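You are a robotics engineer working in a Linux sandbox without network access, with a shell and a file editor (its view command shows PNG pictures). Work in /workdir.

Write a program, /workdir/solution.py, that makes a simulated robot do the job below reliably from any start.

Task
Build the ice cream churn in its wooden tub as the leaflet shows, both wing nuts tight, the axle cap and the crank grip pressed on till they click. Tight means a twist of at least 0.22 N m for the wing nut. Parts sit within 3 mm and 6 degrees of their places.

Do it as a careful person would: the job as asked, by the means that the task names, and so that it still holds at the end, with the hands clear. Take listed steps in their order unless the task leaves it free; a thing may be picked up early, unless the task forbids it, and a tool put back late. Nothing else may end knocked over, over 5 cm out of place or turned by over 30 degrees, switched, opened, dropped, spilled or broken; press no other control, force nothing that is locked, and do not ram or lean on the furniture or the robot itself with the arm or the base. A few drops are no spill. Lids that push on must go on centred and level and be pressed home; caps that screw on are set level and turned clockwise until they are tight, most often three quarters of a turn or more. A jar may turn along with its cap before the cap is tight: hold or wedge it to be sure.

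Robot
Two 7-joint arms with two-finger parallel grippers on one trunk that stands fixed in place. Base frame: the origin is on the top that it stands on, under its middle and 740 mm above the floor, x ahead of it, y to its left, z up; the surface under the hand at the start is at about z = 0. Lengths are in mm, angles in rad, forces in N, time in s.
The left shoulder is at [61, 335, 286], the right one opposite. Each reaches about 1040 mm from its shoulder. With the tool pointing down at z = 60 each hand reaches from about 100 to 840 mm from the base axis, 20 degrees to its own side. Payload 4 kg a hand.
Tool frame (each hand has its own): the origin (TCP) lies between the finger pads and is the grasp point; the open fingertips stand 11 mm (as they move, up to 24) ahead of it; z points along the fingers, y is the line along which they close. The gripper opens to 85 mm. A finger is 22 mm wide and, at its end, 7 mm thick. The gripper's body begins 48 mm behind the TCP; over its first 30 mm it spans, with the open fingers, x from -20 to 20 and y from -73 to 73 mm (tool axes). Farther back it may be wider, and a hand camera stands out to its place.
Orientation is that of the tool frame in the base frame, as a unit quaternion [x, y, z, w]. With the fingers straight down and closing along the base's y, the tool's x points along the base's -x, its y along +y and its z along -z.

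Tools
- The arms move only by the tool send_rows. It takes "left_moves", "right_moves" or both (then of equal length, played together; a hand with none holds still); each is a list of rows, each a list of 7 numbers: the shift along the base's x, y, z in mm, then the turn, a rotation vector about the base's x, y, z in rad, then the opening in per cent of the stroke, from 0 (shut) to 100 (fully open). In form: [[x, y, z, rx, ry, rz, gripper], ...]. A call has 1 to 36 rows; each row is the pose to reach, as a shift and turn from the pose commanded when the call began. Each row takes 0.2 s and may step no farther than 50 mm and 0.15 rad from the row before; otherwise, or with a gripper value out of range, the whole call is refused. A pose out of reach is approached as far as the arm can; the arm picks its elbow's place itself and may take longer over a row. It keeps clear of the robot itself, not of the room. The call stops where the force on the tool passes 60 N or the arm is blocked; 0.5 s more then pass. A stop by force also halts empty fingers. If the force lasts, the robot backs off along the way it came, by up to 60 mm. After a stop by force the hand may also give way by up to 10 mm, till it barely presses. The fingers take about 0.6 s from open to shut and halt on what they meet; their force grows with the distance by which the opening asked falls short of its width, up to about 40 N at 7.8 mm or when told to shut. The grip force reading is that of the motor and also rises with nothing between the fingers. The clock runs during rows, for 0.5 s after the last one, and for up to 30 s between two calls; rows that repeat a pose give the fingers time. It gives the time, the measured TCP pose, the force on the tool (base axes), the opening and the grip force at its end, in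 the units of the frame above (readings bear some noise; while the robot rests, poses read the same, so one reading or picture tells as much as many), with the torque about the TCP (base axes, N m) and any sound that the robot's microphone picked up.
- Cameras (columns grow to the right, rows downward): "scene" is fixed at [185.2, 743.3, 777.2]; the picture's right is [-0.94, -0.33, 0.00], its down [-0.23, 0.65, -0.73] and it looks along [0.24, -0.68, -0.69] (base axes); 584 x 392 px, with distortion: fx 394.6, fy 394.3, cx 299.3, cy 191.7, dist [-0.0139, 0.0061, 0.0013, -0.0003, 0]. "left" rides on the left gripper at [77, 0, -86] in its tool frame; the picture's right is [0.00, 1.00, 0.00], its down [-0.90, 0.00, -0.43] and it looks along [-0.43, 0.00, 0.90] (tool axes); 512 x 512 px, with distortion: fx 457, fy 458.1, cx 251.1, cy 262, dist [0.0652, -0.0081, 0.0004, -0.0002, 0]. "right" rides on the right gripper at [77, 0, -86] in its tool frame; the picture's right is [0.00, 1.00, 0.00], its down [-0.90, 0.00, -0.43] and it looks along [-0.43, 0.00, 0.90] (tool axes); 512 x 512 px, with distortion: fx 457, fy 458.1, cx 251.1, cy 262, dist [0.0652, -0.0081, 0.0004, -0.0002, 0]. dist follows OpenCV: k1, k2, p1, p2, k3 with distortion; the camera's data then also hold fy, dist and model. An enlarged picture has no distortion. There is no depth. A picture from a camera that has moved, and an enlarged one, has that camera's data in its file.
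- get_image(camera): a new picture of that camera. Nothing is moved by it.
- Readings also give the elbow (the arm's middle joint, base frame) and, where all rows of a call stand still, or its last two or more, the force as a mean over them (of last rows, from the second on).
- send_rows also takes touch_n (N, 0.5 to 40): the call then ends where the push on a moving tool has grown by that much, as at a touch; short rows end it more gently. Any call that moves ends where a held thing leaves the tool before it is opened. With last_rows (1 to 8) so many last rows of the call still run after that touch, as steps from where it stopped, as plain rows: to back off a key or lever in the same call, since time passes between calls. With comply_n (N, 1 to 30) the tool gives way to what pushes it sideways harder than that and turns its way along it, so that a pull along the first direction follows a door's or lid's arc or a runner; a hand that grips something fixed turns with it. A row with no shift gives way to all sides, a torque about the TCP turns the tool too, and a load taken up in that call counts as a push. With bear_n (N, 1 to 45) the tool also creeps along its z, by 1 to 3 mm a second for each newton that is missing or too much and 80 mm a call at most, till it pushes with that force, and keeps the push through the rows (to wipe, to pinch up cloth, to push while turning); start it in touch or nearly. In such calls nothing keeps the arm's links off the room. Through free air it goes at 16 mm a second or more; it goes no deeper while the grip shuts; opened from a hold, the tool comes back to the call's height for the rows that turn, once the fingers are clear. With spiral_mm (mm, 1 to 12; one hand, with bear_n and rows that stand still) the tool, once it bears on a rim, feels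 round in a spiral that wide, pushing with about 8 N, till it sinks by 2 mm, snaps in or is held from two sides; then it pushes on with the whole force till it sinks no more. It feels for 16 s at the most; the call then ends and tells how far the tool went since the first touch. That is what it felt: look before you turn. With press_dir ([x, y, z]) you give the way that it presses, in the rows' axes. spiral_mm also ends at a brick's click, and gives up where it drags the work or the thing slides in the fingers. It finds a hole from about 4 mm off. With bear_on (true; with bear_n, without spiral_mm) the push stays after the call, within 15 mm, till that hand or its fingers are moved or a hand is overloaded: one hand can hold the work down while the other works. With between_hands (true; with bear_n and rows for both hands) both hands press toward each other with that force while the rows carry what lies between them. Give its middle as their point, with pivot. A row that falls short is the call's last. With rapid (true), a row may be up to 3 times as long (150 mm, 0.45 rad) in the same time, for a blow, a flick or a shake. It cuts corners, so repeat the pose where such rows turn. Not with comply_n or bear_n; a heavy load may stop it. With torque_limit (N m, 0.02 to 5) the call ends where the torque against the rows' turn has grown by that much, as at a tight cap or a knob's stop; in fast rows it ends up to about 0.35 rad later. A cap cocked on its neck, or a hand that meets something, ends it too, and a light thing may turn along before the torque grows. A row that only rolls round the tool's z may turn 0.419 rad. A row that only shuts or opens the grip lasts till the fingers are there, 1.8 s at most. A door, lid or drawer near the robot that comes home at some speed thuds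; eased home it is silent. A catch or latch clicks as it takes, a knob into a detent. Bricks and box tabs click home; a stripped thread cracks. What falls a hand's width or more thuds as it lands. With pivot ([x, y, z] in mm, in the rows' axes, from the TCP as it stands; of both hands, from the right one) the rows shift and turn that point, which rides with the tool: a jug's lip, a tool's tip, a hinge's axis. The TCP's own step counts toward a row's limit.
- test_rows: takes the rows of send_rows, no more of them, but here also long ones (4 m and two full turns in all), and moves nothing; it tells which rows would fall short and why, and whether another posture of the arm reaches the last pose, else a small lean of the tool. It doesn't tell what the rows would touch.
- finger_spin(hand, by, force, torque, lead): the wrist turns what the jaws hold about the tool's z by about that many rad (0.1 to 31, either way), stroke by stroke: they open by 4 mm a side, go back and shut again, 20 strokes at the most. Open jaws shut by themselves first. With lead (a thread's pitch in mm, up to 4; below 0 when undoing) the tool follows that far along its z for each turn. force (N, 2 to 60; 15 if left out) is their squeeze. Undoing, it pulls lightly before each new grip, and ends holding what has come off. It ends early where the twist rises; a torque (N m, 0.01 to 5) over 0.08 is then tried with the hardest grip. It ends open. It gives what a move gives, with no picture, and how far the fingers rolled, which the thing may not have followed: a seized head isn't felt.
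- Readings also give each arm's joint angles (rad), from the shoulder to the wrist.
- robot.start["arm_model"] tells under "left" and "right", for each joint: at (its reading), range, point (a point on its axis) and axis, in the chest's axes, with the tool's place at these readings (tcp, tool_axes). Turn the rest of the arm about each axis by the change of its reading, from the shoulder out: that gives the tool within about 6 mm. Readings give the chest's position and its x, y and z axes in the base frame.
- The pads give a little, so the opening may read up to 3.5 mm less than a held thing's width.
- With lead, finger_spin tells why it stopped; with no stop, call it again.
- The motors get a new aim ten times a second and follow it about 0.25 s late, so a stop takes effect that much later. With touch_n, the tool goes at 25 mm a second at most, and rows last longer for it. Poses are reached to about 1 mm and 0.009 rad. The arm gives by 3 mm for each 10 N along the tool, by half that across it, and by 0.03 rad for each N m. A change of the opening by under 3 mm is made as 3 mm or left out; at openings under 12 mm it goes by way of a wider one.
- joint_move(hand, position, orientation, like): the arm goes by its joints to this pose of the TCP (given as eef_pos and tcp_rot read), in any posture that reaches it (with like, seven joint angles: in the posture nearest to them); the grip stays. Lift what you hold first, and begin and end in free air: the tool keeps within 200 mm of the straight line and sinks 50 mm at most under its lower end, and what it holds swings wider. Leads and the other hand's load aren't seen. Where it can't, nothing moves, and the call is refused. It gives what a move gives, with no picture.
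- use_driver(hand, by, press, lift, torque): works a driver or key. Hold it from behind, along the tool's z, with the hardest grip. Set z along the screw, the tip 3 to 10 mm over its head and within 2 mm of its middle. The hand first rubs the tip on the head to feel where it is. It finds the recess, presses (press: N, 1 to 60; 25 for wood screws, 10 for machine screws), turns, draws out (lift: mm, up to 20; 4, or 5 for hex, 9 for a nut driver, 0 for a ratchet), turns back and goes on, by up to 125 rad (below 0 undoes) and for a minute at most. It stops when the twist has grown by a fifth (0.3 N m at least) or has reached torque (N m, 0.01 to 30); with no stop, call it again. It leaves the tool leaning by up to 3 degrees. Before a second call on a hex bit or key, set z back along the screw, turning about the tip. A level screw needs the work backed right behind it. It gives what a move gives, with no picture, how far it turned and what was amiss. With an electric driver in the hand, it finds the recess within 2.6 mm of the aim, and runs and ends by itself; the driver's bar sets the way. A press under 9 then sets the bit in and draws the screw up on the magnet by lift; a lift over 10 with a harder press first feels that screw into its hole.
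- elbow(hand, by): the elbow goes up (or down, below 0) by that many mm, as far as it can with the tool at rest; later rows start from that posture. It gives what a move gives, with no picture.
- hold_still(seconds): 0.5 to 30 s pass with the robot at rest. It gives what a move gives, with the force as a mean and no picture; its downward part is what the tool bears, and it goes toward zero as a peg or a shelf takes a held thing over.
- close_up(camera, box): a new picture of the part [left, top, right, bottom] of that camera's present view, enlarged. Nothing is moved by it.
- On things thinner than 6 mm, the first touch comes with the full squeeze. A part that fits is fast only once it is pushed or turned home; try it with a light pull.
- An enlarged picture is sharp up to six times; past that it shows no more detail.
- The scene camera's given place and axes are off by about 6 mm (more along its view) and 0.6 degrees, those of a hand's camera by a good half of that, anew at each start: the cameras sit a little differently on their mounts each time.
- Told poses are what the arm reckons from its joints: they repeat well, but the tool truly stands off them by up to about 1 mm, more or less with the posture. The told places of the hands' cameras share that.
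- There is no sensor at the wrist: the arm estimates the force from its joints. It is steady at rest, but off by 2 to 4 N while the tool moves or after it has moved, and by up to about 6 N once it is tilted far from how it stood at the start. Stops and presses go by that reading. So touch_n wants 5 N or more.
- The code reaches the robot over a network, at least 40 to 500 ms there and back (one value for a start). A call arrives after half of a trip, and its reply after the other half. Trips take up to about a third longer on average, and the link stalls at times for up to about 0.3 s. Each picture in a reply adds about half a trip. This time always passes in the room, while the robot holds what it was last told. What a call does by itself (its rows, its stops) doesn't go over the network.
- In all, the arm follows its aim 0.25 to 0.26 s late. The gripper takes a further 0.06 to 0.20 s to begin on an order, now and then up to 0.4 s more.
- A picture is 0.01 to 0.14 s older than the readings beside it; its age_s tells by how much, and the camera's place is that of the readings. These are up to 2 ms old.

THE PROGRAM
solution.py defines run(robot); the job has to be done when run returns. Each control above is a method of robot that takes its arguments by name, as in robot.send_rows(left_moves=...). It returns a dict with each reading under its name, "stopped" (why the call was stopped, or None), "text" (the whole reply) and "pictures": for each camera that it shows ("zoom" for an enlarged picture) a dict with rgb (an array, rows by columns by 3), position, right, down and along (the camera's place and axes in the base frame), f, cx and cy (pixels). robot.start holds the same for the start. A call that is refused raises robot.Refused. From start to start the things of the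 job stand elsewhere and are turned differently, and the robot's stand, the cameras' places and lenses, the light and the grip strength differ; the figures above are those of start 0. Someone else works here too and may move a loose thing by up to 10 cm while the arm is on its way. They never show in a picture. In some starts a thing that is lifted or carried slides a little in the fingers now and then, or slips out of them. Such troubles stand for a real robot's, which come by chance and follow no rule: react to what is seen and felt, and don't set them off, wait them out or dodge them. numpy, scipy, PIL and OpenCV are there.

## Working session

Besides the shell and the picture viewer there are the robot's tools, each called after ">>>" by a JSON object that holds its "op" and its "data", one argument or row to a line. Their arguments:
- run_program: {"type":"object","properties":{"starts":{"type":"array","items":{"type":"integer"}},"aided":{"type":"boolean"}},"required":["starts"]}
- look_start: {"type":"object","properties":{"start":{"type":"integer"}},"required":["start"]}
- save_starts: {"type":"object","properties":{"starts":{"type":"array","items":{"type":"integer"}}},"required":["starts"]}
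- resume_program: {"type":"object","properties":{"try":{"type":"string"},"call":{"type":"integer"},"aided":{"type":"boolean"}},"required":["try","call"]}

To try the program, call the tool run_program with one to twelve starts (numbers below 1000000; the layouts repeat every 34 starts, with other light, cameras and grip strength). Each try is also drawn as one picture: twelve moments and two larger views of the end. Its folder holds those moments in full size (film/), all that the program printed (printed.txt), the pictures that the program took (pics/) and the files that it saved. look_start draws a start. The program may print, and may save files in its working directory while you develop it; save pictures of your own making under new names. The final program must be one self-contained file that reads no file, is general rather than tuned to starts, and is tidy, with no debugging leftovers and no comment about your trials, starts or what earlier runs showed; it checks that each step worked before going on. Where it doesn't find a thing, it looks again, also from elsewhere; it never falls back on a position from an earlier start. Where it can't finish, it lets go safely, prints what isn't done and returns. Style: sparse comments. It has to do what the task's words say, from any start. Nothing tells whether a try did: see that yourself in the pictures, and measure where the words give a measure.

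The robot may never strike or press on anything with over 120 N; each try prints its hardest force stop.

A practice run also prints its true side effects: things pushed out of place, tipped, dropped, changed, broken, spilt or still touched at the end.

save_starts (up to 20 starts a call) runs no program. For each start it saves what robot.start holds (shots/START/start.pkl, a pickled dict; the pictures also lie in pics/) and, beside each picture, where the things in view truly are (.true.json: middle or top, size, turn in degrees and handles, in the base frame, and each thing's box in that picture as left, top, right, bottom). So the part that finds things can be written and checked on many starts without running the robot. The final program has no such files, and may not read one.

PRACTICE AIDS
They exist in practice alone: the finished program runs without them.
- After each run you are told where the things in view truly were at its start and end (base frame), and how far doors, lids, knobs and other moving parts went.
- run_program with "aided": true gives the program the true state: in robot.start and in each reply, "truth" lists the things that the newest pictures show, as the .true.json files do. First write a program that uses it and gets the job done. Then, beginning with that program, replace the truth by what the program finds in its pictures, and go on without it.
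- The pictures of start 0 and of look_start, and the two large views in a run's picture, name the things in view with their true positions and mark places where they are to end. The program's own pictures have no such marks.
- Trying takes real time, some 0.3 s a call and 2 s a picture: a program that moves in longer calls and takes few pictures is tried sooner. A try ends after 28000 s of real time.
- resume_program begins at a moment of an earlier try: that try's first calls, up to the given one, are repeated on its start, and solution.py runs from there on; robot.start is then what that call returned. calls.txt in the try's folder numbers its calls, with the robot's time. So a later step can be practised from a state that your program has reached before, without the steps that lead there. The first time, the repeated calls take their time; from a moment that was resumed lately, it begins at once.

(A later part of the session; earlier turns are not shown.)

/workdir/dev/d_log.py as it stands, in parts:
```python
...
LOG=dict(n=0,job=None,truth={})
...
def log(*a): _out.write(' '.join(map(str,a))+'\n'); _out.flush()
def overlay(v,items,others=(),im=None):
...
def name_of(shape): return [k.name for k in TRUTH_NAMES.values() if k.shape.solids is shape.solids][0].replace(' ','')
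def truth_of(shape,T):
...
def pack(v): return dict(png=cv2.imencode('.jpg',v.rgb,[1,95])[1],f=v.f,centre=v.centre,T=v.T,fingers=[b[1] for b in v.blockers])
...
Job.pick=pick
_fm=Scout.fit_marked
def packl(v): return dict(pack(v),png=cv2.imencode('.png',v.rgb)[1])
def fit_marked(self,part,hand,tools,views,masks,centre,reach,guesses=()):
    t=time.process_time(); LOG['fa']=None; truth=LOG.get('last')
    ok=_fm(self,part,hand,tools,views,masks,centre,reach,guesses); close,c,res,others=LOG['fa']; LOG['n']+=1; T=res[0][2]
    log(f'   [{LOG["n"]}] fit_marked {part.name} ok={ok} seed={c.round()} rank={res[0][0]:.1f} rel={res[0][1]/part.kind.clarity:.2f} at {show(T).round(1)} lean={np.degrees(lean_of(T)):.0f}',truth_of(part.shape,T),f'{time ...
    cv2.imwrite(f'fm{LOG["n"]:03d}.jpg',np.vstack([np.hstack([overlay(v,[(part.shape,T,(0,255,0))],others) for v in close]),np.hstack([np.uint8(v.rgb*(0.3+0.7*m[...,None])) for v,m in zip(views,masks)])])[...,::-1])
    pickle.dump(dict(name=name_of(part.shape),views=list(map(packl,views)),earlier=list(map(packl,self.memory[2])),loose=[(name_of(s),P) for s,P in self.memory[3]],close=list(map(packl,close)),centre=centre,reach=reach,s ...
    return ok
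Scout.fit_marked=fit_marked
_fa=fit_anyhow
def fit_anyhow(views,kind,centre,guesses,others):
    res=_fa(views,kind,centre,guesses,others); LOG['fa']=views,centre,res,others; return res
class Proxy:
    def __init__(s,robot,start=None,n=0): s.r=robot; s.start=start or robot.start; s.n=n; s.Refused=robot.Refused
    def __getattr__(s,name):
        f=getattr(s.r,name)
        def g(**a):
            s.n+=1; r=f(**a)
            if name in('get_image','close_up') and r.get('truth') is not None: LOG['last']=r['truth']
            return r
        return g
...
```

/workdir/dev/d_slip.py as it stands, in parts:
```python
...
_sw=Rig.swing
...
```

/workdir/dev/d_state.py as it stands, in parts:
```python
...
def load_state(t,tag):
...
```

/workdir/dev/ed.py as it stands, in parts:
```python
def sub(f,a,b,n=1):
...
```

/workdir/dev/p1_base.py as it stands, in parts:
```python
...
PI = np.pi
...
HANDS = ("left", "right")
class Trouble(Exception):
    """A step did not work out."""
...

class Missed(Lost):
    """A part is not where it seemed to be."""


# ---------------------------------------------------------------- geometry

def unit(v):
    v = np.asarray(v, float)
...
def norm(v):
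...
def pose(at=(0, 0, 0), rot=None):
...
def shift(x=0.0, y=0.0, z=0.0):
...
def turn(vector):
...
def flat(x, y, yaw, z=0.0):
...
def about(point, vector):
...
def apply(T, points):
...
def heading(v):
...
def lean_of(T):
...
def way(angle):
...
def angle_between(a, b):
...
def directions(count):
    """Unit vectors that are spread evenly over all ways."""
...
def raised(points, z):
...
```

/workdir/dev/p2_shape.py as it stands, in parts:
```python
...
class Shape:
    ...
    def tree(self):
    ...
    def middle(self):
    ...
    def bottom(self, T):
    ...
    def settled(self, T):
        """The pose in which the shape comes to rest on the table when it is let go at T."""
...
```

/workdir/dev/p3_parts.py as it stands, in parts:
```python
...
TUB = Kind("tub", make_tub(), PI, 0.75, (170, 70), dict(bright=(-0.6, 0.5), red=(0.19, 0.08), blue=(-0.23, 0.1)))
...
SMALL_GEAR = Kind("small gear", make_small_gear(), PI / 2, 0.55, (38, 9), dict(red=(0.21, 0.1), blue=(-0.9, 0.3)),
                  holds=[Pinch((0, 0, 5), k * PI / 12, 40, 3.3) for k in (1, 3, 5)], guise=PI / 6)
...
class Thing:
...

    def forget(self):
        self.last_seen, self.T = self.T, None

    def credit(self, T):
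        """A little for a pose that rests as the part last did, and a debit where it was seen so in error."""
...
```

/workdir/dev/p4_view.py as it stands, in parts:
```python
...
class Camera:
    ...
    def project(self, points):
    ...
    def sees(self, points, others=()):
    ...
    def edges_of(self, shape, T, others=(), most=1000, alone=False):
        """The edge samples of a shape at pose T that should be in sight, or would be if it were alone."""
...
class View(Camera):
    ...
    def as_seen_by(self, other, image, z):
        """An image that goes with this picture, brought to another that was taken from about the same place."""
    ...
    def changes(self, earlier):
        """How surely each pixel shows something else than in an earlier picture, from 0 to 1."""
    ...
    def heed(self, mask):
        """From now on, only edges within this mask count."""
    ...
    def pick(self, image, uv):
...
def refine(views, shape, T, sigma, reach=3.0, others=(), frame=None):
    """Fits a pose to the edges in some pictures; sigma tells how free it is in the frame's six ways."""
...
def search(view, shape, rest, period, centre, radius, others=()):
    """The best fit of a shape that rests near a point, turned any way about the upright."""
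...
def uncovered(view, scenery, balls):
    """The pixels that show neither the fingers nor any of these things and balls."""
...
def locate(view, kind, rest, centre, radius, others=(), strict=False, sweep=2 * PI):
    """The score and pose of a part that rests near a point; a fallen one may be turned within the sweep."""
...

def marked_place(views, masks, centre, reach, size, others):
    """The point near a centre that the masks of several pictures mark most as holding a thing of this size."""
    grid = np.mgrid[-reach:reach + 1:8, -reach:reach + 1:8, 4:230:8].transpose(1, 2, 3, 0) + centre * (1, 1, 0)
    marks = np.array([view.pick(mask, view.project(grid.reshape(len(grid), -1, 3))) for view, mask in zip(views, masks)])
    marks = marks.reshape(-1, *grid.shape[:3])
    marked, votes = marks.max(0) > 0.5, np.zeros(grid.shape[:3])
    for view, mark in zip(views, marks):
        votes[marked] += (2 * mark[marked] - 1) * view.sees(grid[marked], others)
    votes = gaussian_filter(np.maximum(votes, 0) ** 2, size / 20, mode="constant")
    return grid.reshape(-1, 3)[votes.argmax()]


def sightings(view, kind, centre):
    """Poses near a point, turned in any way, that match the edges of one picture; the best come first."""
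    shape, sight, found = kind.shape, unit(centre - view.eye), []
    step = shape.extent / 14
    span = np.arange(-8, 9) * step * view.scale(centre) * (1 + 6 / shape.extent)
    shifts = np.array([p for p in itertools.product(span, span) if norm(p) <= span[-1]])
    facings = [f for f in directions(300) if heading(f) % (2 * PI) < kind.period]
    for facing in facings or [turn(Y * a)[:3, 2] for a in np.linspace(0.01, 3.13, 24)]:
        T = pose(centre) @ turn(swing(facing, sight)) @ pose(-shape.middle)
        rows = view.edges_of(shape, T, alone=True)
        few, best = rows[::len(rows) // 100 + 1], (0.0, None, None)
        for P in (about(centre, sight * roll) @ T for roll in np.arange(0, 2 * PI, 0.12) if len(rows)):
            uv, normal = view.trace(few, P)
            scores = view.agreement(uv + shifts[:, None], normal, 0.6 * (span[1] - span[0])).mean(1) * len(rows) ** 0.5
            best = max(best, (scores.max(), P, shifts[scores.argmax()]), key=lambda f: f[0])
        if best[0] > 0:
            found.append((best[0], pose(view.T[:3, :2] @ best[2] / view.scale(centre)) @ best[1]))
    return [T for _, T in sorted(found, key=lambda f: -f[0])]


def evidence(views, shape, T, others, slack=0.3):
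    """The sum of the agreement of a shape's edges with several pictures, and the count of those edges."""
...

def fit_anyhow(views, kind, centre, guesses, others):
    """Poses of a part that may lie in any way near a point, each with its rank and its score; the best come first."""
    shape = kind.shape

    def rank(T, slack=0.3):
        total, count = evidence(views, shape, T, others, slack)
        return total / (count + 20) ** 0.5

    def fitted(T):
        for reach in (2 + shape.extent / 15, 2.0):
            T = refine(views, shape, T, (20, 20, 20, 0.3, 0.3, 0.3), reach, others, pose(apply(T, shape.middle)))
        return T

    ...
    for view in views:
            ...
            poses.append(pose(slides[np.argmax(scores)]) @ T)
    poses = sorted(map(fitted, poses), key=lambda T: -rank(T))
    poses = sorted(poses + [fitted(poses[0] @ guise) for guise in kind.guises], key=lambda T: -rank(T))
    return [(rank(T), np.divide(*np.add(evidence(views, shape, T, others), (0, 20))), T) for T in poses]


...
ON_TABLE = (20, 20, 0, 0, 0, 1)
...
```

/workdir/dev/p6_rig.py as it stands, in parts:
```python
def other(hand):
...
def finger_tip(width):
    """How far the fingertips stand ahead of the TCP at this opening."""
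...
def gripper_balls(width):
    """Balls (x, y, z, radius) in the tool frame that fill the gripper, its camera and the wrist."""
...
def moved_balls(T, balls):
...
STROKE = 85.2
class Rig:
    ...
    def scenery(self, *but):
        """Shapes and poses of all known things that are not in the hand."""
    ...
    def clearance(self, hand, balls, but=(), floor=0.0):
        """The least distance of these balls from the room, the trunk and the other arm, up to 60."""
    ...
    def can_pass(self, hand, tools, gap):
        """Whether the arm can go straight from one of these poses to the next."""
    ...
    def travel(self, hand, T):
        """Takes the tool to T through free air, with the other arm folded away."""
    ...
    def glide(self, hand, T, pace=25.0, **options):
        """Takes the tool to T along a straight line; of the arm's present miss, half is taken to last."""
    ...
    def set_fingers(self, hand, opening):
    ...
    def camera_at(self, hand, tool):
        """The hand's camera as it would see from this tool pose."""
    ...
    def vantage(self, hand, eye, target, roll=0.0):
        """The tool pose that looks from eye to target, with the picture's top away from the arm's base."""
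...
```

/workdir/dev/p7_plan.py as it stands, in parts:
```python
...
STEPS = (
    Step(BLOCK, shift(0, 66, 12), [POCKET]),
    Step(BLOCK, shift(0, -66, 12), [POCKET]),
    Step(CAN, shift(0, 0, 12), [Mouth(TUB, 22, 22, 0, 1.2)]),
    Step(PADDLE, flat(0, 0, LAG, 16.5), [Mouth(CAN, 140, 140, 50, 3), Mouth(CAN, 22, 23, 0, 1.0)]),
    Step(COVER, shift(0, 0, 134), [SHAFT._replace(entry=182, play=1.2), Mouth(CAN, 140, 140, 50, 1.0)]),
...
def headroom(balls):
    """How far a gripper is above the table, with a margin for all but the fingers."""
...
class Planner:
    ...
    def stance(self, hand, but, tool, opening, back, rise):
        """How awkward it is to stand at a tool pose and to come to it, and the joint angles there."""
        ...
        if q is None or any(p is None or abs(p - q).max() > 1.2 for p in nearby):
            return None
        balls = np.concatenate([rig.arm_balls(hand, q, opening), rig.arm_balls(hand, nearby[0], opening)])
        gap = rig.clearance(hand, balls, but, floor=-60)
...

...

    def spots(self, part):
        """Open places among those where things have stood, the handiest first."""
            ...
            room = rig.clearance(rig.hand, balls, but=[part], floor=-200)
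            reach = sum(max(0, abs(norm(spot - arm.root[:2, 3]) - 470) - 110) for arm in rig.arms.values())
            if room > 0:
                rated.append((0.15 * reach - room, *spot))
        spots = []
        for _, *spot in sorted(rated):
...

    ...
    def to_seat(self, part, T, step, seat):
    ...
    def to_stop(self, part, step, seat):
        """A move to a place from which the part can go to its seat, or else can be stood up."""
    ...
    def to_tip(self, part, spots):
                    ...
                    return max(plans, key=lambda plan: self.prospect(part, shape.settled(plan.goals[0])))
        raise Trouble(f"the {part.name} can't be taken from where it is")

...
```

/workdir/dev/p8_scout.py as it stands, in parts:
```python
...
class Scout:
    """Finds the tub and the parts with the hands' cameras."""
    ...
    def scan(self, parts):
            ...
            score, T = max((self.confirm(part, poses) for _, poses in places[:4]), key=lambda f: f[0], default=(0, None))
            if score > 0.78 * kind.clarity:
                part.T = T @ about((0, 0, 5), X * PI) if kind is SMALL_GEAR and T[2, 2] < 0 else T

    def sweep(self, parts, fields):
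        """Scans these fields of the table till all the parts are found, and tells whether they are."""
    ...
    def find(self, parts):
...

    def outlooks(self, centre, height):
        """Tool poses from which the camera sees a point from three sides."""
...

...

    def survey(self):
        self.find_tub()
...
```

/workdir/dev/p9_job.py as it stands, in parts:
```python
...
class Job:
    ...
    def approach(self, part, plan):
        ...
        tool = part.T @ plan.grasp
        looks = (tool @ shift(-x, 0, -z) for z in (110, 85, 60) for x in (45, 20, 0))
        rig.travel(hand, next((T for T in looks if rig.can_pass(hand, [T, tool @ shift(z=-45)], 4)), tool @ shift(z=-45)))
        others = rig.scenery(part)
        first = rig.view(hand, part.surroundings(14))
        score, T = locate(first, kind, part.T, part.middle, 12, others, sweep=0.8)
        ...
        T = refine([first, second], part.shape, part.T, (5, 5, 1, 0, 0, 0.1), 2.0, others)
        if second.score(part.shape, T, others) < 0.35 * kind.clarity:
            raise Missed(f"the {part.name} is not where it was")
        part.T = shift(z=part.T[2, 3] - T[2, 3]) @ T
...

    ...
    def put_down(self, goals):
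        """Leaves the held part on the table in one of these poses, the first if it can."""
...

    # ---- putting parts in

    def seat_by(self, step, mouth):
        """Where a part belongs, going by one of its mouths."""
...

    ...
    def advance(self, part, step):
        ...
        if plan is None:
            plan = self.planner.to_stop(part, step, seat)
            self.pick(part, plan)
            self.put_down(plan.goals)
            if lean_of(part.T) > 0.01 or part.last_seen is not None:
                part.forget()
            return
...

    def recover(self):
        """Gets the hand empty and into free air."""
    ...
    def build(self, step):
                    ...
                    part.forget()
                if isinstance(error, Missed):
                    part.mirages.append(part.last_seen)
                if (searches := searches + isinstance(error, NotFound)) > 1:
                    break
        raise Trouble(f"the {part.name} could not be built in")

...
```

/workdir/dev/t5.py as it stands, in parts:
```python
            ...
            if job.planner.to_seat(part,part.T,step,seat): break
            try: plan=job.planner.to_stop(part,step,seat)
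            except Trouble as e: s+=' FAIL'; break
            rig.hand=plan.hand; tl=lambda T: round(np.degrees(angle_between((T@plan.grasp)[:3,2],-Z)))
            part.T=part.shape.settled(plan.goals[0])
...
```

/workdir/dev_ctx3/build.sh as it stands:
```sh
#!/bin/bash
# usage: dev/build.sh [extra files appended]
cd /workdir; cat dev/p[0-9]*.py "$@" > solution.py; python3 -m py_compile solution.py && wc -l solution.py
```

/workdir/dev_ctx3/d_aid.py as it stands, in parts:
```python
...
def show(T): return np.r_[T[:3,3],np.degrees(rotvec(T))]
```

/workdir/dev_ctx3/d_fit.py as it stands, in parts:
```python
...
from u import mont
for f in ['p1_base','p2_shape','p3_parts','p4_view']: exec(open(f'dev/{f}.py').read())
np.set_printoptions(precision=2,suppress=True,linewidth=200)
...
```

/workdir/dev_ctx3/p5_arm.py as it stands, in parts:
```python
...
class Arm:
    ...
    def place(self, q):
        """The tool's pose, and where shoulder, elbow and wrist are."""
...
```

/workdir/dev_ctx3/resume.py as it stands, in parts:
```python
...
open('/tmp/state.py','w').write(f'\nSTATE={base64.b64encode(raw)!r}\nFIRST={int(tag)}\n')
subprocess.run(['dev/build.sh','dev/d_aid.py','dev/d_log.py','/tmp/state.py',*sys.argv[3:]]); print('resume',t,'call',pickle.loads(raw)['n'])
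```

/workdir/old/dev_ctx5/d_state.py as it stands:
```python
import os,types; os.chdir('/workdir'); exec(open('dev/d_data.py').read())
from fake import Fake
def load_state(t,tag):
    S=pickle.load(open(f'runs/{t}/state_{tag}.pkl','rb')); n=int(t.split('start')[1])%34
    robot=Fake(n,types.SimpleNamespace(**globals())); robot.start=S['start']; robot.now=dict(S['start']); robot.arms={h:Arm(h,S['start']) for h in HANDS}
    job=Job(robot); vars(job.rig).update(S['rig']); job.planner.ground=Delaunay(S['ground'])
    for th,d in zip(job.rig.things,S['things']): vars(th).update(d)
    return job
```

```bash
cd /workdir; mkdir -p old/dev_ctx10a && cp dev/p[0-9]*.py dev/d_*.py old/dev_ctx10a/; cat dev/ed.py; cat > /tmp/e.py <<'EOF'
from ed import sub
import re
s=open('p8_scout.py').read()
a=s.index('    def outlooks(self'); b=s.index('    def survey(self')
new='''    def outlooks(self, centre, distance, size=0):
        """A hand, and three tool poses from which it sees a thing of this size from different sides."""
        rig, points, choices = self.rig, centre + size * abs(directions(24)[:, 2:]) ** 0.1 * directions(24), []
        for hand in (rig.hand, other(rig.hand)):
            inward, options, chosen = heading(rig.arms[hand].root[:3, 3] - centre), [], []
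            for lean, side in itertools.product((0.28, 0.55, 0.85), np.arange(12) * PI / 6):
                sight = unit(Z + lean * way(inward + side))
                T = rig.vantage(hand, centre + distance * sight, centre + 0.08 * distance * way(inward))
                if rig.can_pass(hand, [T], 20):
                    seen = rig.camera_at(hand, T).sees(points, rig.scenery()).mean() if size else 1
                    options.append((seen - 0.15 * lean, sight, T))
            while options and len(chosen) < 3:
                apart = [min([0.45] + [angle_between(sight, known) for _, known, _ in chosen]) for _, sight, _ in options]
                k = np.argmax(np.add(apart, [option[0] for option in options]))
                chosen.append((options[k][0] + apart[k], *options.pop(k)[1:]))
            choices.append((sum(c[0] for c in chosen) + 0.4 * (hand == rig.hand), hand, [c[2] for c in chosen]))
        _, hand, tools = max(choices, key=lambda choice: choice[0])
        if not tools:
            raise Trouble("there is no room to look from")
        return hand, tools

    def look_from(self, hand, tool, around=None):
        self.rig.travel(hand, tool)
        self.rig.set_fingers(hand, STROKE) if self.rig.opening[hand] < STROKE else None
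        return self.rig.view(hand, around)

    def memorise(self):
        """Takes pictures of the churn as it is, against which a part will show that falls on it."""
        hand, tools = self.outlooks(apply(self.tub.T, (0, 0, 110)), 400)
        loose = [(*part.middle, part.shape.extent + 25) for part in self.parts if part.seat is None and part.T is not None]
        self.memory = hand, tools, [self.look_from(hand, T) for T in tools], np.reshape(loose, (-1, 4))

    def identify(self, part, views, centre, guesses):
        """Takes the pose that fits these pictures best, if it fits well, and tells whether it does."""
        kind, others = part.kind, self.rig.scenery()
        fits = fit_anyhow(views, kind, centre, guesses, others)
        _, score, T = max(fits, key=lambda fit: fit[0] * (1 + part.credit(fit[2]) / kind.clarity))
        if score + part.credit(T) > 0.65 * kind.clarity:
            part.place(T)
        return part.T is not None

    def examine(self, part, centre):
        """Looks from three sides for a part that may lie or lean in any way near a point on the table."""
        kind, extent, others = part.kind, part.shape.extent, self.rig.scenery()
        hand, tools = self.outlooks(centre, 240 + extent, extent / 2)
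        views = [self.look_from(hand, T, centre + (1.2 * extent + 20) * directions(30)) for T in tools]
        guesses = [locate(view, kind, rest, centre, 12 + extent / 3, others)[1] for view in views[:2] for rest in kind.rests]
        return self.identify(part, views, centre, guesses)

    def search_churn(self, part, guesses):
        """Looks for a part on, in or beside the churn, where it differs from the pictures that were kept of it."""
        (hand, tools, earlier, loose), extent = self.memory, part.shape.extent
        views = [self.look_from(hand, T) for T in tools]
        masks = [np.maximum(uncovered(view, [], loose), 1 - uncovered(view, [(TUB.shape, self.tub.T)], loose[:0]))
                 * view.changes(old) for view, old in zip(views, earlier)]
        for centre in marked_places(views, masks, self.tub.T[:3, 3], 170, extent, self.rig.scenery()):
            if centre[2] < 80 and norm((centre - self.tub.T[:3, 3])[:2]) > 90:
                self.examine(part, centre)
            else:
                close = [self.look_from(hand, T, centre + (1.1 * extent + 12) * directions(30)) for T in tools]
                for near, view, mask in zip(close, views, masks):
                    near.heed(view.as_seen_by(near, mask, centre[2]))
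                self.identify(part, close, centre, guesses)
            if part.T is not None:
                return True
        return False

    def find_again(self, part, guesses):
        """Looks for a part round the place where it was lost, on the churn, and then over the whole table."""
        near = apply(part.last_seen, part.shape.middle) * (1, 1, 0)
        searches = [lambda: self.sweep([part], [(near, 380, 0), (near, 380, 1.5)]), lambda: self.search_churn(part, guesses)]
        if not any(search() for search in searches[::1 if norm(near - self.tub.T[:3, 3]) > 150 else -1]):
            self.find([part])

'''
s=s[:a]+new+s[b:]
s=s.replace('''        rig, points, choices = self.rig, centre + size * abs(directions(24)[:, 2:]) ** 0.1 * directions(24), []
''','''        rig, points, choices = self.rig, np.maximum(centre + size * directions(24), (-np.inf, -np.inf, 1)), []
''')
s=s.replace('''        self.rig.set_fingers(hand, STROKE) if self.rig.opening[hand] < STROKE else None
''','''        if self.rig.opening[hand] < STROKE:
            self.rig.set_fingers(hand, STROKE)
''')
open('p8_scout.py','w').write(s)
sub('p8_scout','''            if score > 0.78 * kind.clarity:
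                part.T = T @ about((0, 0, 5), X * PI) if kind is SMALL_GEAR and T[2, 2] < 0 else T
''','''            if part.last_seen is not None and score > 0.5 * kind.clarity and self.examine(part, apply(T, kind.shape.middle)):
                return
            if score > 0.78 * kind.clarity:
                part.place(T)
''')
sub('p3_parts','''    def forget(self):''','''    def place(self, T):
        """Notes where the part was seen; the small gear is the same either way up."""
        self.T = T @ about((0, 0, 5), X * PI) if self.kind is SMALL_GEAR and T[2, 2] < 0 else T

    def forget(self):''')
s=open('p4_view.py').read()
a=s.index('def marked_place('); b=s.index('def sightings(')
s=s[:a]+'''def marked_places(views, masks, centre, reach, size, others):
    """The points near a centre that the masks of several pictures mark most as holding a thing of this size."""
    grid = np.mgrid[-reach:reach + 1:8, -reach:reach + 1:8, 4:230:8].transpose(1, 2, 3, 0) + centre * (1, 1, 0)
    marks = np.array([view.pick(mask, view.project(grid.reshape(len(grid), -1, 3))) for view, mask in zip(views, masks)])
    marks = marks.reshape(-1, *grid.shape[:3])
    marked, votes = marks.max(0) > 0.5, np.zeros(grid.shape[:3])
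    for view, mark in zip(views, marks):
        votes[marked] += (2 * mark[marked] - 1) * view.sees(grid[marked], others)
    votes = gaussian_filter(np.maximum(votes, 0) ** 2, size / 20, mode="constant")
    least = 0.25 * votes.max()
    for _ in range(3):
        if votes.max() > least:
            yield (best := grid.reshape(-1, 3)[votes.argmax()])
            votes[np.linalg.norm((grid - best)[..., :2], axis=3) < size + 20] = 0


'''+s[b:]
open('p4_view.py','w').write(s)
sub('p4_view','''def fit_anyhow(views, kind, centre, guesses, others):
    """Poses of a part that may lie in any way near a point, each with its rank and its score; the best come first."""
''','''def is_supported(shape, T, others):
    """Whether a shape rests on the table or on one of these things."""
    points = apply(T, shape.skin[::len(shape.skin) // 500 + 1])
    gaps = (thing.tree.query(apply(inv(at), points), distance_upper_bound=7)[0].min() for thing, at in others)
    return shape.bottom(T) > -4 and (shape.bottom(T) < 4 or any(gap < 7 for gap in gaps))


def fit_anyhow(views, kind, centre, guesses, others):
    """Poses of a part that may lie in any way near a point, each with its rank and its score."""
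''')
sub('p4_view','''    poses = sorted(map(fitted, poses), key=lambda T: -rank(T))
    poses = sorted(poses + [fitted(poses[0] @ guise) for guise in kind.guises], key=lambda T: -rank(T))
    return [(rank(T), np.divide(*np.add(evidence(views, shape, T, others), (0, 20))), T) for T in poses]
''','''    poses = list(map(fitted, poses))
    poses += [fitted(max(poses, key=rank) @ guise) for guise in kind.guises]
    lying = [refine(views, shape, shape.settled(T), ON_TABLE, 3.0, others) for T in poses if abs(shape.bottom(T)) < 8]
    trusts = [(1.0 if is_supported(shape, T, others) else 0.6, T) for T in poses] + [(1.1, T) for T in lying]
    scores = [evidence(views, shape, T, others) for _, T in trusts]
    return [(trust * total / (count + 20) ** 0.5, min(trust, 1) * total / (count + 20), T)
            for (trust, T), (total, count) in zip(trusts, scores)]
''')
sub('p9_job','''        looks = (tool @ shift(-x, 0, -z) for z in (110, 85, 60) for x in (45, 20, 0))
        rig.travel(hand, next((T for T in looks if rig.can_pass(hand, [T, tool @ shift(z=-45)], 4)), tool @ shift(z=-45)))
        others = rig.scenery(part)
''','''        others, points, near = rig.scenery(part), apply(part.T, part.shape.sparse), tool @ shift(z=-45)
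        looks = [tool @ shift(-x, 0, -z) for z in (110, 85, 60) for x in (45, 20, 0)] + [tool @ shift(-80, 0, -110)]
        looks.sort(key=lambda T: -min(rig.camera_at(hand, T).sees(points, others).mean(), 0.5))
        rig.travel(hand, next((T for T in looks if rig.can_pass(hand, [T, near], 4)), near))
''')
sub('p9_job','''        if second.score(part.shape, T, others) < 0.35 * kind.clarity:
''','''        if len(second.edges_of(part.shape, T, others)) > 25 and second.score(part.shape, T, others) < 0.35 * kind.clarity:
''')
sub('p7_plan','''raise Trouble(f"the {part.name} can't be taken from where it is")''','''raise Stuck(f"the {part.name} can't be taken from where it is")''')
sub('p1_base','''class Missed(Lost):
    """A part is not where it seemed to be."""
''','''class Missed(Lost):
    """A part is not where it seemed to be."""


class Stuck(Lost):
    """No grasp can take a part from where it seems to be."""
''')
# logging
s=open('d_log.py').read()
a=s.index('_fm=Scout.fit_marked'); b=s.index('class Proxy')
s=s[:a]+'''def packl(v): return dict(pack(v),png=cv2.imencode('.png',v.rgb)[1])
_id=Scout.identify
def identify(self,part,views,centre,guesses):
    t=time.process_time(); who=sys._getframe(1).f_code.co_name
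    ok=_id(self,part,views,centre,guesses); res=sorted(LOG['fa'],key=lambda f:-f[0]*(1+part.credit(f[2])/part.kind.clarity)); others=self.rig.scenery(part); LOG['n']+=1; T=res[0][2]
    log(f'   [{LOG["n"]}] identify/{who} {part.name} ok={ok} seed={centre.round()} rank={res[0][0]:.1f} rel={res[0][1]/part.kind.clarity:.2f} at {show(T).round(1)} lean={np.degrees(lean_of(T)):.0f}',truth_of(part.shape,T),f'{time.process_time()-t:.0f}s')
    rows=[np.hstack([overlay(v,[(part.shape,T,(0,255,0))],others) for v in views])]
    mv=LOG.get('mv') if who=='search_churn' else None
    if mv: rows.append(np.hstack([np.uint8(v.rgb*(0.3+0.7*m[...,None])) for v,m in zip(*mv)]))
    cv2.imwrite(f'fm{LOG["n"]:03d}.jpg',np.vstack(rows)[...,::-1])
    pickle.dump(dict(name=name_of(part.shape),who=who,views=mv and list(map(packl,mv[0])),masks=mv and [np.uint8(255*m) for m in mv[1]],close=list(map(packl,views)),seed=centre,guesses=list(guesses),last=part.last_seen,F=T,truth=None,truth2=LOG.get('last'),others=[(name_of(s),P) for s,P in others],ground=self.tub.T),open(f'fm{LOG["n"]:03d}.pkl','wb'))
    return ok
Scout.identify=identify
_fa=fit_anyhow
def fit_anyhow(*a): LOG['fa']=_fa(*a); return LOG['fa']
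_mp=marked_places
def marked_places(views,masks,*a):
    LOG['mv']=views,masks; res=list(_mp(views,masks,*a)); LOG['n']+=1; log(f'   [{LOG["n"]}] marked',np.round(res).tolist())
    cv2.imwrite(f'mk{LOG["n"]:03d}.jpg',np.hstack([np.uint8(v.rgb*(0.3+0.7*m[...,None])) for v,m in zip(views,masks)])[...,::-1]); return res
'''+s[b:]
open('d_log.py','w').write(s)
EOF
cd dev; PYTHONPATH=. python3 /tmp/e.py; cd ..; cat > /tmp/o3.py <<'EOF'
exec(open('/workdir/dev/d_fm.py').read())
for t in ['034_start27','034_start28','034_start29','034_start30','032_start17','032_start20','032_start25']:
    job=load_state(t,6); rig=job.rig
    for h in HANDS:
        rig.hand=h; t0=time.time(); c=apply(job.tub.T,(0,0,110))
        hand,tools=job.scout.outlooks(c,400); s=[unit((T@rig.mount[hand])[:3,3]-c) for T in tools]
        print(t,h,hand,[round(np.degrees(angle_between(a,Z))) for a in s],[round(np.degrees(angle_between(a,b))) for a,b in itertools.combinations(s,2)],f'{time.time()-t0:.1f}s',end=' || ')
        for a in (0.7,2.3,4,5.5):
            c=apply(job.tub.T,(*(110*way(a))[:2],10)); hand,tools=job.scout.outlooks(c,260,10); s=[unit((T@rig.mount[hand])[:3,3]-c) for T in tools]
            print(hand[0],[round(np.degrees(angle_between(a,Z))) for a in s],[round(rig.camera_at(hand,T).sees(c+10*directions(24),rig.scenery()).mean(),1) for T in tools],end=' ')
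        print()
EOF
python3 /tmp/o3.py | sed 's/np.float64//g; s/[()]//g'
```

```text
def sub(f,a,b,n=1):
    f='/workdir/dev/'+f+'.py'; s=open(f).read(); assert s.count(a)>=1,(f,a); open(f,'w').write(s.replace(a,b) if n==0 else s.replace(a,b,n))
034_start27 left left [16, 16, 16] [27, 27, 27] 0.0s || l [16, 29, 40] [1.0, 1.0, 1.0] l [16, 29, 40] [1.0, 1.0, 1.0] r [16, 16, 29] [1.0, 1.0, 1.0] l [16, 29, 40] [1.0, 1.0, 1.0] 
034_start27 right right [16, 16, 16] [27, 27, 27] 0.0s || r [16, 29, 40] [1.0, 1.0, 1.0] r [16, 29, 40] [1.0, 1.0, 1.0] r [16, 16, 29] [1.0, 1.0, 1.0] r [16, 16, 40] [1.0, 1.0, 1.0] 
034_start28 left left [16, 16, 16] [27, 27, 27] 0.0s || l [16, 29, 40] [1.0, 1.0, 1.0] l [16, 16, 29] [1.0, 1.0, 1.0] l [16, 29, 16] [1.0, 1.0, 1.0] r [16, 40, 40] [1.0, 1.0, 1.0] 
034_start28 right right [16, 16, 16] [27, 27, 27] 0.0s || r [16, 29, 40] [1.0, 1.0, 1.0] r [16, 29, 40] [1.0, 1.0, 1.0] l [16, 29, 16] [1.0, 1.0, 1.0] r [16, 40, 40] [1.0, 1.0, 1.0] Traceback (most recent call last):
  File "/tmp/o3.py", line 3, in <module>
    job=load_state(t,6); rig=job.rig
  File "<string>", line 4, in load_state
FileNotFoundError: [Errno 2] No such file or directory: 'runs/034_start29/state_6.pkl'
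```

```bash
cd /workdir; cat > dev/t6.py <<'EOF'
# planner test: parts lying next to the tub. t6.py TRY count
exec(open('/workdir/dev/d_fm.py').read())
t=sys.argv[1]; rng=np.random.default_rng(int(t.split('start')[1]))
for k,step in enumerate(STEPS):
    if k in (1,7): continue
    job=load_state(t,k); rig=job.rig; part=[p for p in job.scout.parts if p.kind is step.kind and p.seat is None][0]; seat=job.seat_by(step,step.mouths[0]); out=[]; t0=time.time()
    for n in range(int(sys.argv[2])):
        for _ in range(500):
            rest=part.shape.settled(pose(rot=Rotation.random(random_state=rng).as_matrix()))
            part.place(pose(apply(job.tub.T,rng.uniform(92,140+part.shape.extent/2)*way(rng.uniform(0,6.3)))*(1,1,0))@pose(-apply(rest,part.shape.middle)*(1,1,0))@rest)
            pts=raised(apply(part.T,part.shape.skin[::3]),0); r=np.hypot(*apply(inv(job.tub.T),pts[:,:3])[:,:2].T).min()
            if 91<r<112 and rig.clearance('left',pts,[part],-200)>1.5: break
        try: job.planner.to_seat(part,part.T,step,seat) or job.planner.to_stop(part,step,seat); res='ok'
        except Trouble:
            res='STUCK'
            if hasattr(job.planner,'to_shove'):
                try: job.planner.to_shove(part); res='shove'
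                except Trouble: pass
        out.append(f'{res}({np.degrees(lean_of(part.T)):.0f},{r-90:.0f})')
    print(part.name,f'{time.time()-t0:.0f}s',' '.join(out),flush=True)
EOF
(timeout 560 python3 dev/t6.py 032_start16 6 > /tmp/a.txt 2>&1 &); timeout 560 python3 dev/t6.py 032_start18 6; sleep 15; cat /tmp/a.txt
```

```text
freezer block 9s ok(90,12) ok(90,3) ok(90,21) ok(0,9) STUCK(90,12) ok(90,8)
cream can 9s ok(0,5) ok(0,9) ok(90,9) ok(90,7) STUCK(90,6) ok(90,17)
paddle 26s ok(101,16) ok(90,21) ok(101,3) ok(101,4) ok(101,17) ok(102,10)
cover 12s ok(180,11) ok(0,18) ok(180,16) ok(180,15) ok(180,12) ok(180,10)
bridge 3s ok(0,7) ok(116,4) ok(0,13) ok(116,5) STUCK(116,2) ok(116,13)
wing nut 7s ok(90,22) STUCK(90,16) STUCK(90,12) STUCK(130,13) ok(0,14) ok(90,20)
bush 20s ok(65,16) ok(90,8) ok(65,12) ok(0,17) ok(90,8) ok(65,22)
small gear 10s ok(0,17) ok(0,15) ok(0,19) ok(0,17) ok(90,9) ok(0,19)
large gear 17s ok(180,21) STUCK(180,7) ok(180,14) ok(90,15) ok(180,15) ok(90,14)
crank 3s ok(164,20) ok(164,4) ok(90,3) ok(0,9) ok(90,3) ok(164,19)
crank grip 29s STUCK(84,5) STUCK(84,21) ok(84,12) STUCK(84,3) ok(84,11) STUCK(84,14)
axle cap 27s ok(90,17) STUCK(90,18) ok(180,7) STUCK(0,2) ok(0,4) STUCK(90,4)
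freezer block 17s ok(90,6) ok(90,21) ok(90,4) STUCK(90,8) STUCK(90,19) ok(90,8)
cream can 9s STUCK(180,15) STUCK(180,6) ok(90,20) STUCK(90,4) ok(90,22) ok(90,9)
paddle 12s ok(101,6) ok(101,19) ok(101,7) ok(101,10) STUCK(102,19) ok(101,20)
cover 13s ok(180,19) ok(180,7) ok(180,5) ok(180,21) ok(0,16) ok(180,18)
bridge 3s ok(0,16) ok(116,6) ok(0,20) ok(90,15) ok(116,10) ok(90,2)
wing nut 4s ok(90,14) STUCK(130,20) STUCK(130,12) ok(180,21) STUCK(130,9) STUCK(90,11)
bush 18s ok(180,12) STUCK(65,9) ok(0,17) ok(90,19) ok(90,13) ok(0,16)
small gear 18s ok(90,18) ok(0,15) ok(0,14) ok(0,13) ok(90,16) ok(0,15)
large gear 11s ok(0,10) ok(180,12) ok(90,15) ok(0,12) ok(180,17) ok(180,14)
crank 3s ok(0,6) ok(0,15) ok(0,12) ok(106,9) ok(0,18) ok(164,2)
crank grip 14s ok(84,7) ok(84,17) ok(84,12) STUCK(84,3) ok(84,4) ok(84,20)
axle cap 18s ok(0,6) STUCK(90,4) ok(180,5) ok(180,11) STUCK(90,6) STUCK(90,11)
```

```bash
cd /workdir; cat > /tmp/e.py <<'EOF'
from ed import sub
sub('p7_plan','''        raise Stuck(f"the {part.name} can't be taken from where it is")
''','''        return None
''')
sub('p7_plan','''            reach = sum(max(0, abs(norm(spot - arm.root[:2, 3]) - 470) - 110) for arm in rig.arms.values())
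            if room > 0:
                rated.append((0.15 * reach - room, *spot))
''','''            if room > 0:
                rated.append((0.15 * self.remoteness(spot) - room, *spot))
''')
sub('p7_plan','''    def spots(self, part):''','''    def remoteness(self, spot):
        return sum(max(0, abs(norm(spot[:2] - arm.root[:2, 3]) - 470) - 110) for arm in self.rig.arms.values())

    def spots(self, part):''')
s=open('p7_plan.py').read()
s+='''
    def to_shove(self, part):
        """A hand, and the ends of a stroke of its shut fingertips that pushes a part to a more open place."""
        rig, points = self.rig, apply(part.T, part.shape.sparse)

        def room(push):
            return rig.clearance(rig.hand, raised(points + push, 0), [part], -200)

        pushes = [70 * way(a) for a in np.arange(16) * PI / 8 if part.shape.bottom(part.T) < 6]
        pushes = [push for push in pushes if min(room(push / 4), room(push / 2)) > min(room(0) - 1, 5)]
        pushes.sort(key=lambda push: 0.15 * self.remoteness(part.middle + push) - room(push))
        hands, sides = (rig.hand, other(rig.hand)), np.arange(8) * PI / 4
        ways = itertools.product((0, 0.5, -0.5), pushes, (0.01, 0.35, 0.7), sides, np.arange(4) * PI / 2, hands)
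        for aside, push, lean, side, roll, hand in ways:
            frame = flat(*part.middle[:2], heading(push))
            x, y, z = apply(inv(frame), points).T
            line = aside * np.ptp(y) / 2
            tip = frame @ shift(x[abs(y - line) < 20].min(initial=0) - 18, line, 0)
            tool = tip @ turn(way(side) * lean) @ turn(Z * roll) @ turn(Y * PI) @ shift(z=-finger_tip(0))
            tool = shift(z=1.5 - headroom(moved_balls(tool, gripper_balls(0)))) @ tool
            stances = (self.stance(hand, [part] * bool(k), pose(0.4 * k * push) @ tool, 0, 45, 30) for k in range(4))
            if all(stances):
                return hand, tool, pose(1.2 * push) @ tool
        raise Stuck(f"the {part.name} can't be taken from where it is")
'''
s=s.replace("x, y, z = apply(inv(frame), points).T","x, y, _ = apply(inv(frame), points).T")
open('p7_plan.py','w').write(s)
sub('p9_job','''    # ---- putting parts in
''','''    def shove(self, part):
        """Pushes a part out of a place where the fingers can't take it."""
        rig, (hand, start, end) = self.rig, self.planner.to_shove(part)
        rig.set_fingers(hand, 0)
        rig.travel(hand, start @ shift(z=-45))
        rig.glide(hand, start, pace=6, touch_n=12)
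        if not rig.now["stopped"]:
            rig.glide(hand, end, pace=5, touch_n=9)
            part.T = pose(0.8 * (rig.tool(hand) - start)[:3, 3] * (1, 1, 0)) @ part.T
        self.recover()

    # ---- putting parts in
''')
sub('p9_job','''            plan = self.planner.to_stop(part, step, seat)
            self.pick(part, plan)
            self.put_down(plan.goals)
            if lean_of(part.T) > 0.01 or part.last_seen is not None:
''','''            if plan := self.planner.to_stop(part, step, seat):
                self.pick(part, plan)
                self.put_down(plan.goals)
            else:
                self.shove(part)
            if not plan or lean_of(part.T) > 0.01 or part.last_seen is not None:
''')
sub('p9_job','''                if isinstance(error, Missed):
                    part.mirages.append(part.last_seen)
                if (searches := searches + isinstance(error, NotFound)) > 1:
''','''                if isinstance(error, (Missed, Stuck)):
                    part.mirages.append(part.last_seen)
                if (searches := searches + isinstance(error, (NotFound, Stuck))) > 2:
''')
sub('t6','''        try: job.planner.to_seat(part,part.T,step,seat) or job.planner.to_stop(part,step,seat); res='ok'
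        except Trouble:
            res='STUCK'
            if hasattr(job.planner,'to_shove'):
                try: job.planner.to_shove(part); res='shove'
                except Trouble: pass
''','''        res='ok'
        if not (job.planner.to_seat(part,part.T,step,seat) or job.planner.to_stop(part,step,seat)):
            t1=time.time()
            try: h,a,b=job.planner.to_shove(part); res=f'shove{np.degrees(angle_between(a[:3,2],-Z)):.0f}/{time.time()-t1:.0f}s/{np.hypot(*apply(inv(job.tub.T),part.middle+(b-a)[:3,3]*.8)[:2]):.0f}'
            except Trouble: res='STUCK'
''')
sub('t6',"        out.append(f'{res}","        if res!='ok': out.append(f'{res}")
sub('t5','''            try: plan=job.planner.to_stop(part,step,seat)
            except Trouble as e: s+=' FAIL'; break
''','''            plan=job.planner.to_stop(part,step,seat)
            if not plan: s+=' FAIL'; break
''')
EOF
cd dev; PYTHONPATH=. python3 /tmp/e.py; cd ..; (timeout 560 python3 dev/t6.py 032_start16 6 > /tmp/a.txt 2>&1 &); timeout 560 python3 dev/t6.py 032_start18 6; sleep 15; cat /tmp/a.txt
```

```text
freezer block 10s STUCK(90,12)
cream can 9s shove40/0s/195(90,6)
paddle 27s 
cover 11s 
bridge 3s shove20/0s/98(116,2)
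wing nut 8s shove40/0s/163(90,16) shove40/1s/172(90,12) shove20/0s/155(130,13)
bush 20s 
small gear 9s 
large gear 17s shove40/2s/185(180,7)
crank 3s 
crank grip 31s shove40/1s/159(84,5) shove40/0s/174(84,21) shove40/1s/125(84,3) shove20/0s/174(84,14)
axle cap 30s shove40/0s/173(90,18) shove40/2s/141(0,2) shove40/1s/135(90,4)
freezer block 22s STUCK(90,8) shove20/2s/194(90,19)
cream can 11s shove40/0s/191(180,15) shove40/1s/190(180,6) shove40/1s/197(90,4)
paddle 13s shove20/0s/172(102,19)
cover 13s 
bridge 3s 
wing nut 6s shove20/0s/173(130,20) shove20/0s/132(130,12) shove20/0s/164(130,9) shove20/1s/150(90,11)
bush 18s shove20/0s/148(65,9)
small gear 18s 
large gear 10s 
crank 3s 
crank grip 15s shove40/1s/131(84,3)
axle cap 23s shove40/2s/131(90,4) shove40/1s/150(90,6) shove20/1s/142(90,11)
```

```bash
cd /workdir; cat > /tmp/e.py <<'EOF'
from ed import sub
sub('p7_plan','''        pushes = [push for push in pushes if min(room(push / 4), room(push / 2)) > min(room(0) - 1, 5)]
''','''        pushes = [push for push in pushes if min(room(push / k) for k in (1, 2, 4)) > min(room(0) - 1, 5)]
''')
sub('d_slip',"SL['left']=rng.choice(['way','way','look','over','mouth'])","SL['left']=rng.choice(['way','way','way','way','look','over']); SL['far']=rng.choice([150,600])")
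sub('d_slip',"""        if (d<150).any():
            SL['left']='x'; _sw(self,hand,start,qs[SL['rng'].choice(np.flatnonzero(d<150))])""","""        ok=(d<SL['far'])&(d>(110 if SL['far']>200 else 0))
        if ok.any() and np.ptp(d)>30:
            SL['left']='x'; _sw(self,hand,start,qs[SL['rng'].choice(np.flatnonzero(ok))])""")
sub('d_slip',"""self.scout.parts.remove(p); break""","""self.scout.parts.remove(p); p.T=None; break""")
EOF
cd dev; PYTHONPATH=. python3 /tmp/e.py; cd ..; dev/build.sh dev/d_aid.py dev/d_log.py dev/d_slip.py; python3 -c "import ast;ast.parse(open('solution.py').read())"
cat > dev/drops.sh <<'EOF'
for d in runs/$1_*; do echo "=== $d"; grep -E "^==|DROP|TROUBLE|identify|FAILED|shove|Error" $d/log.txt | grep -v "test drop" | awk '/^==/{next} {print}' | sed -E "s/ at \[[^]]*\]//; s/ +/ /g; s/\['[^]]*\]//; s/!! TROUBLE//" | cut -c1-${2:-150}; done
EOF
```

```text
2575 solution.py
```

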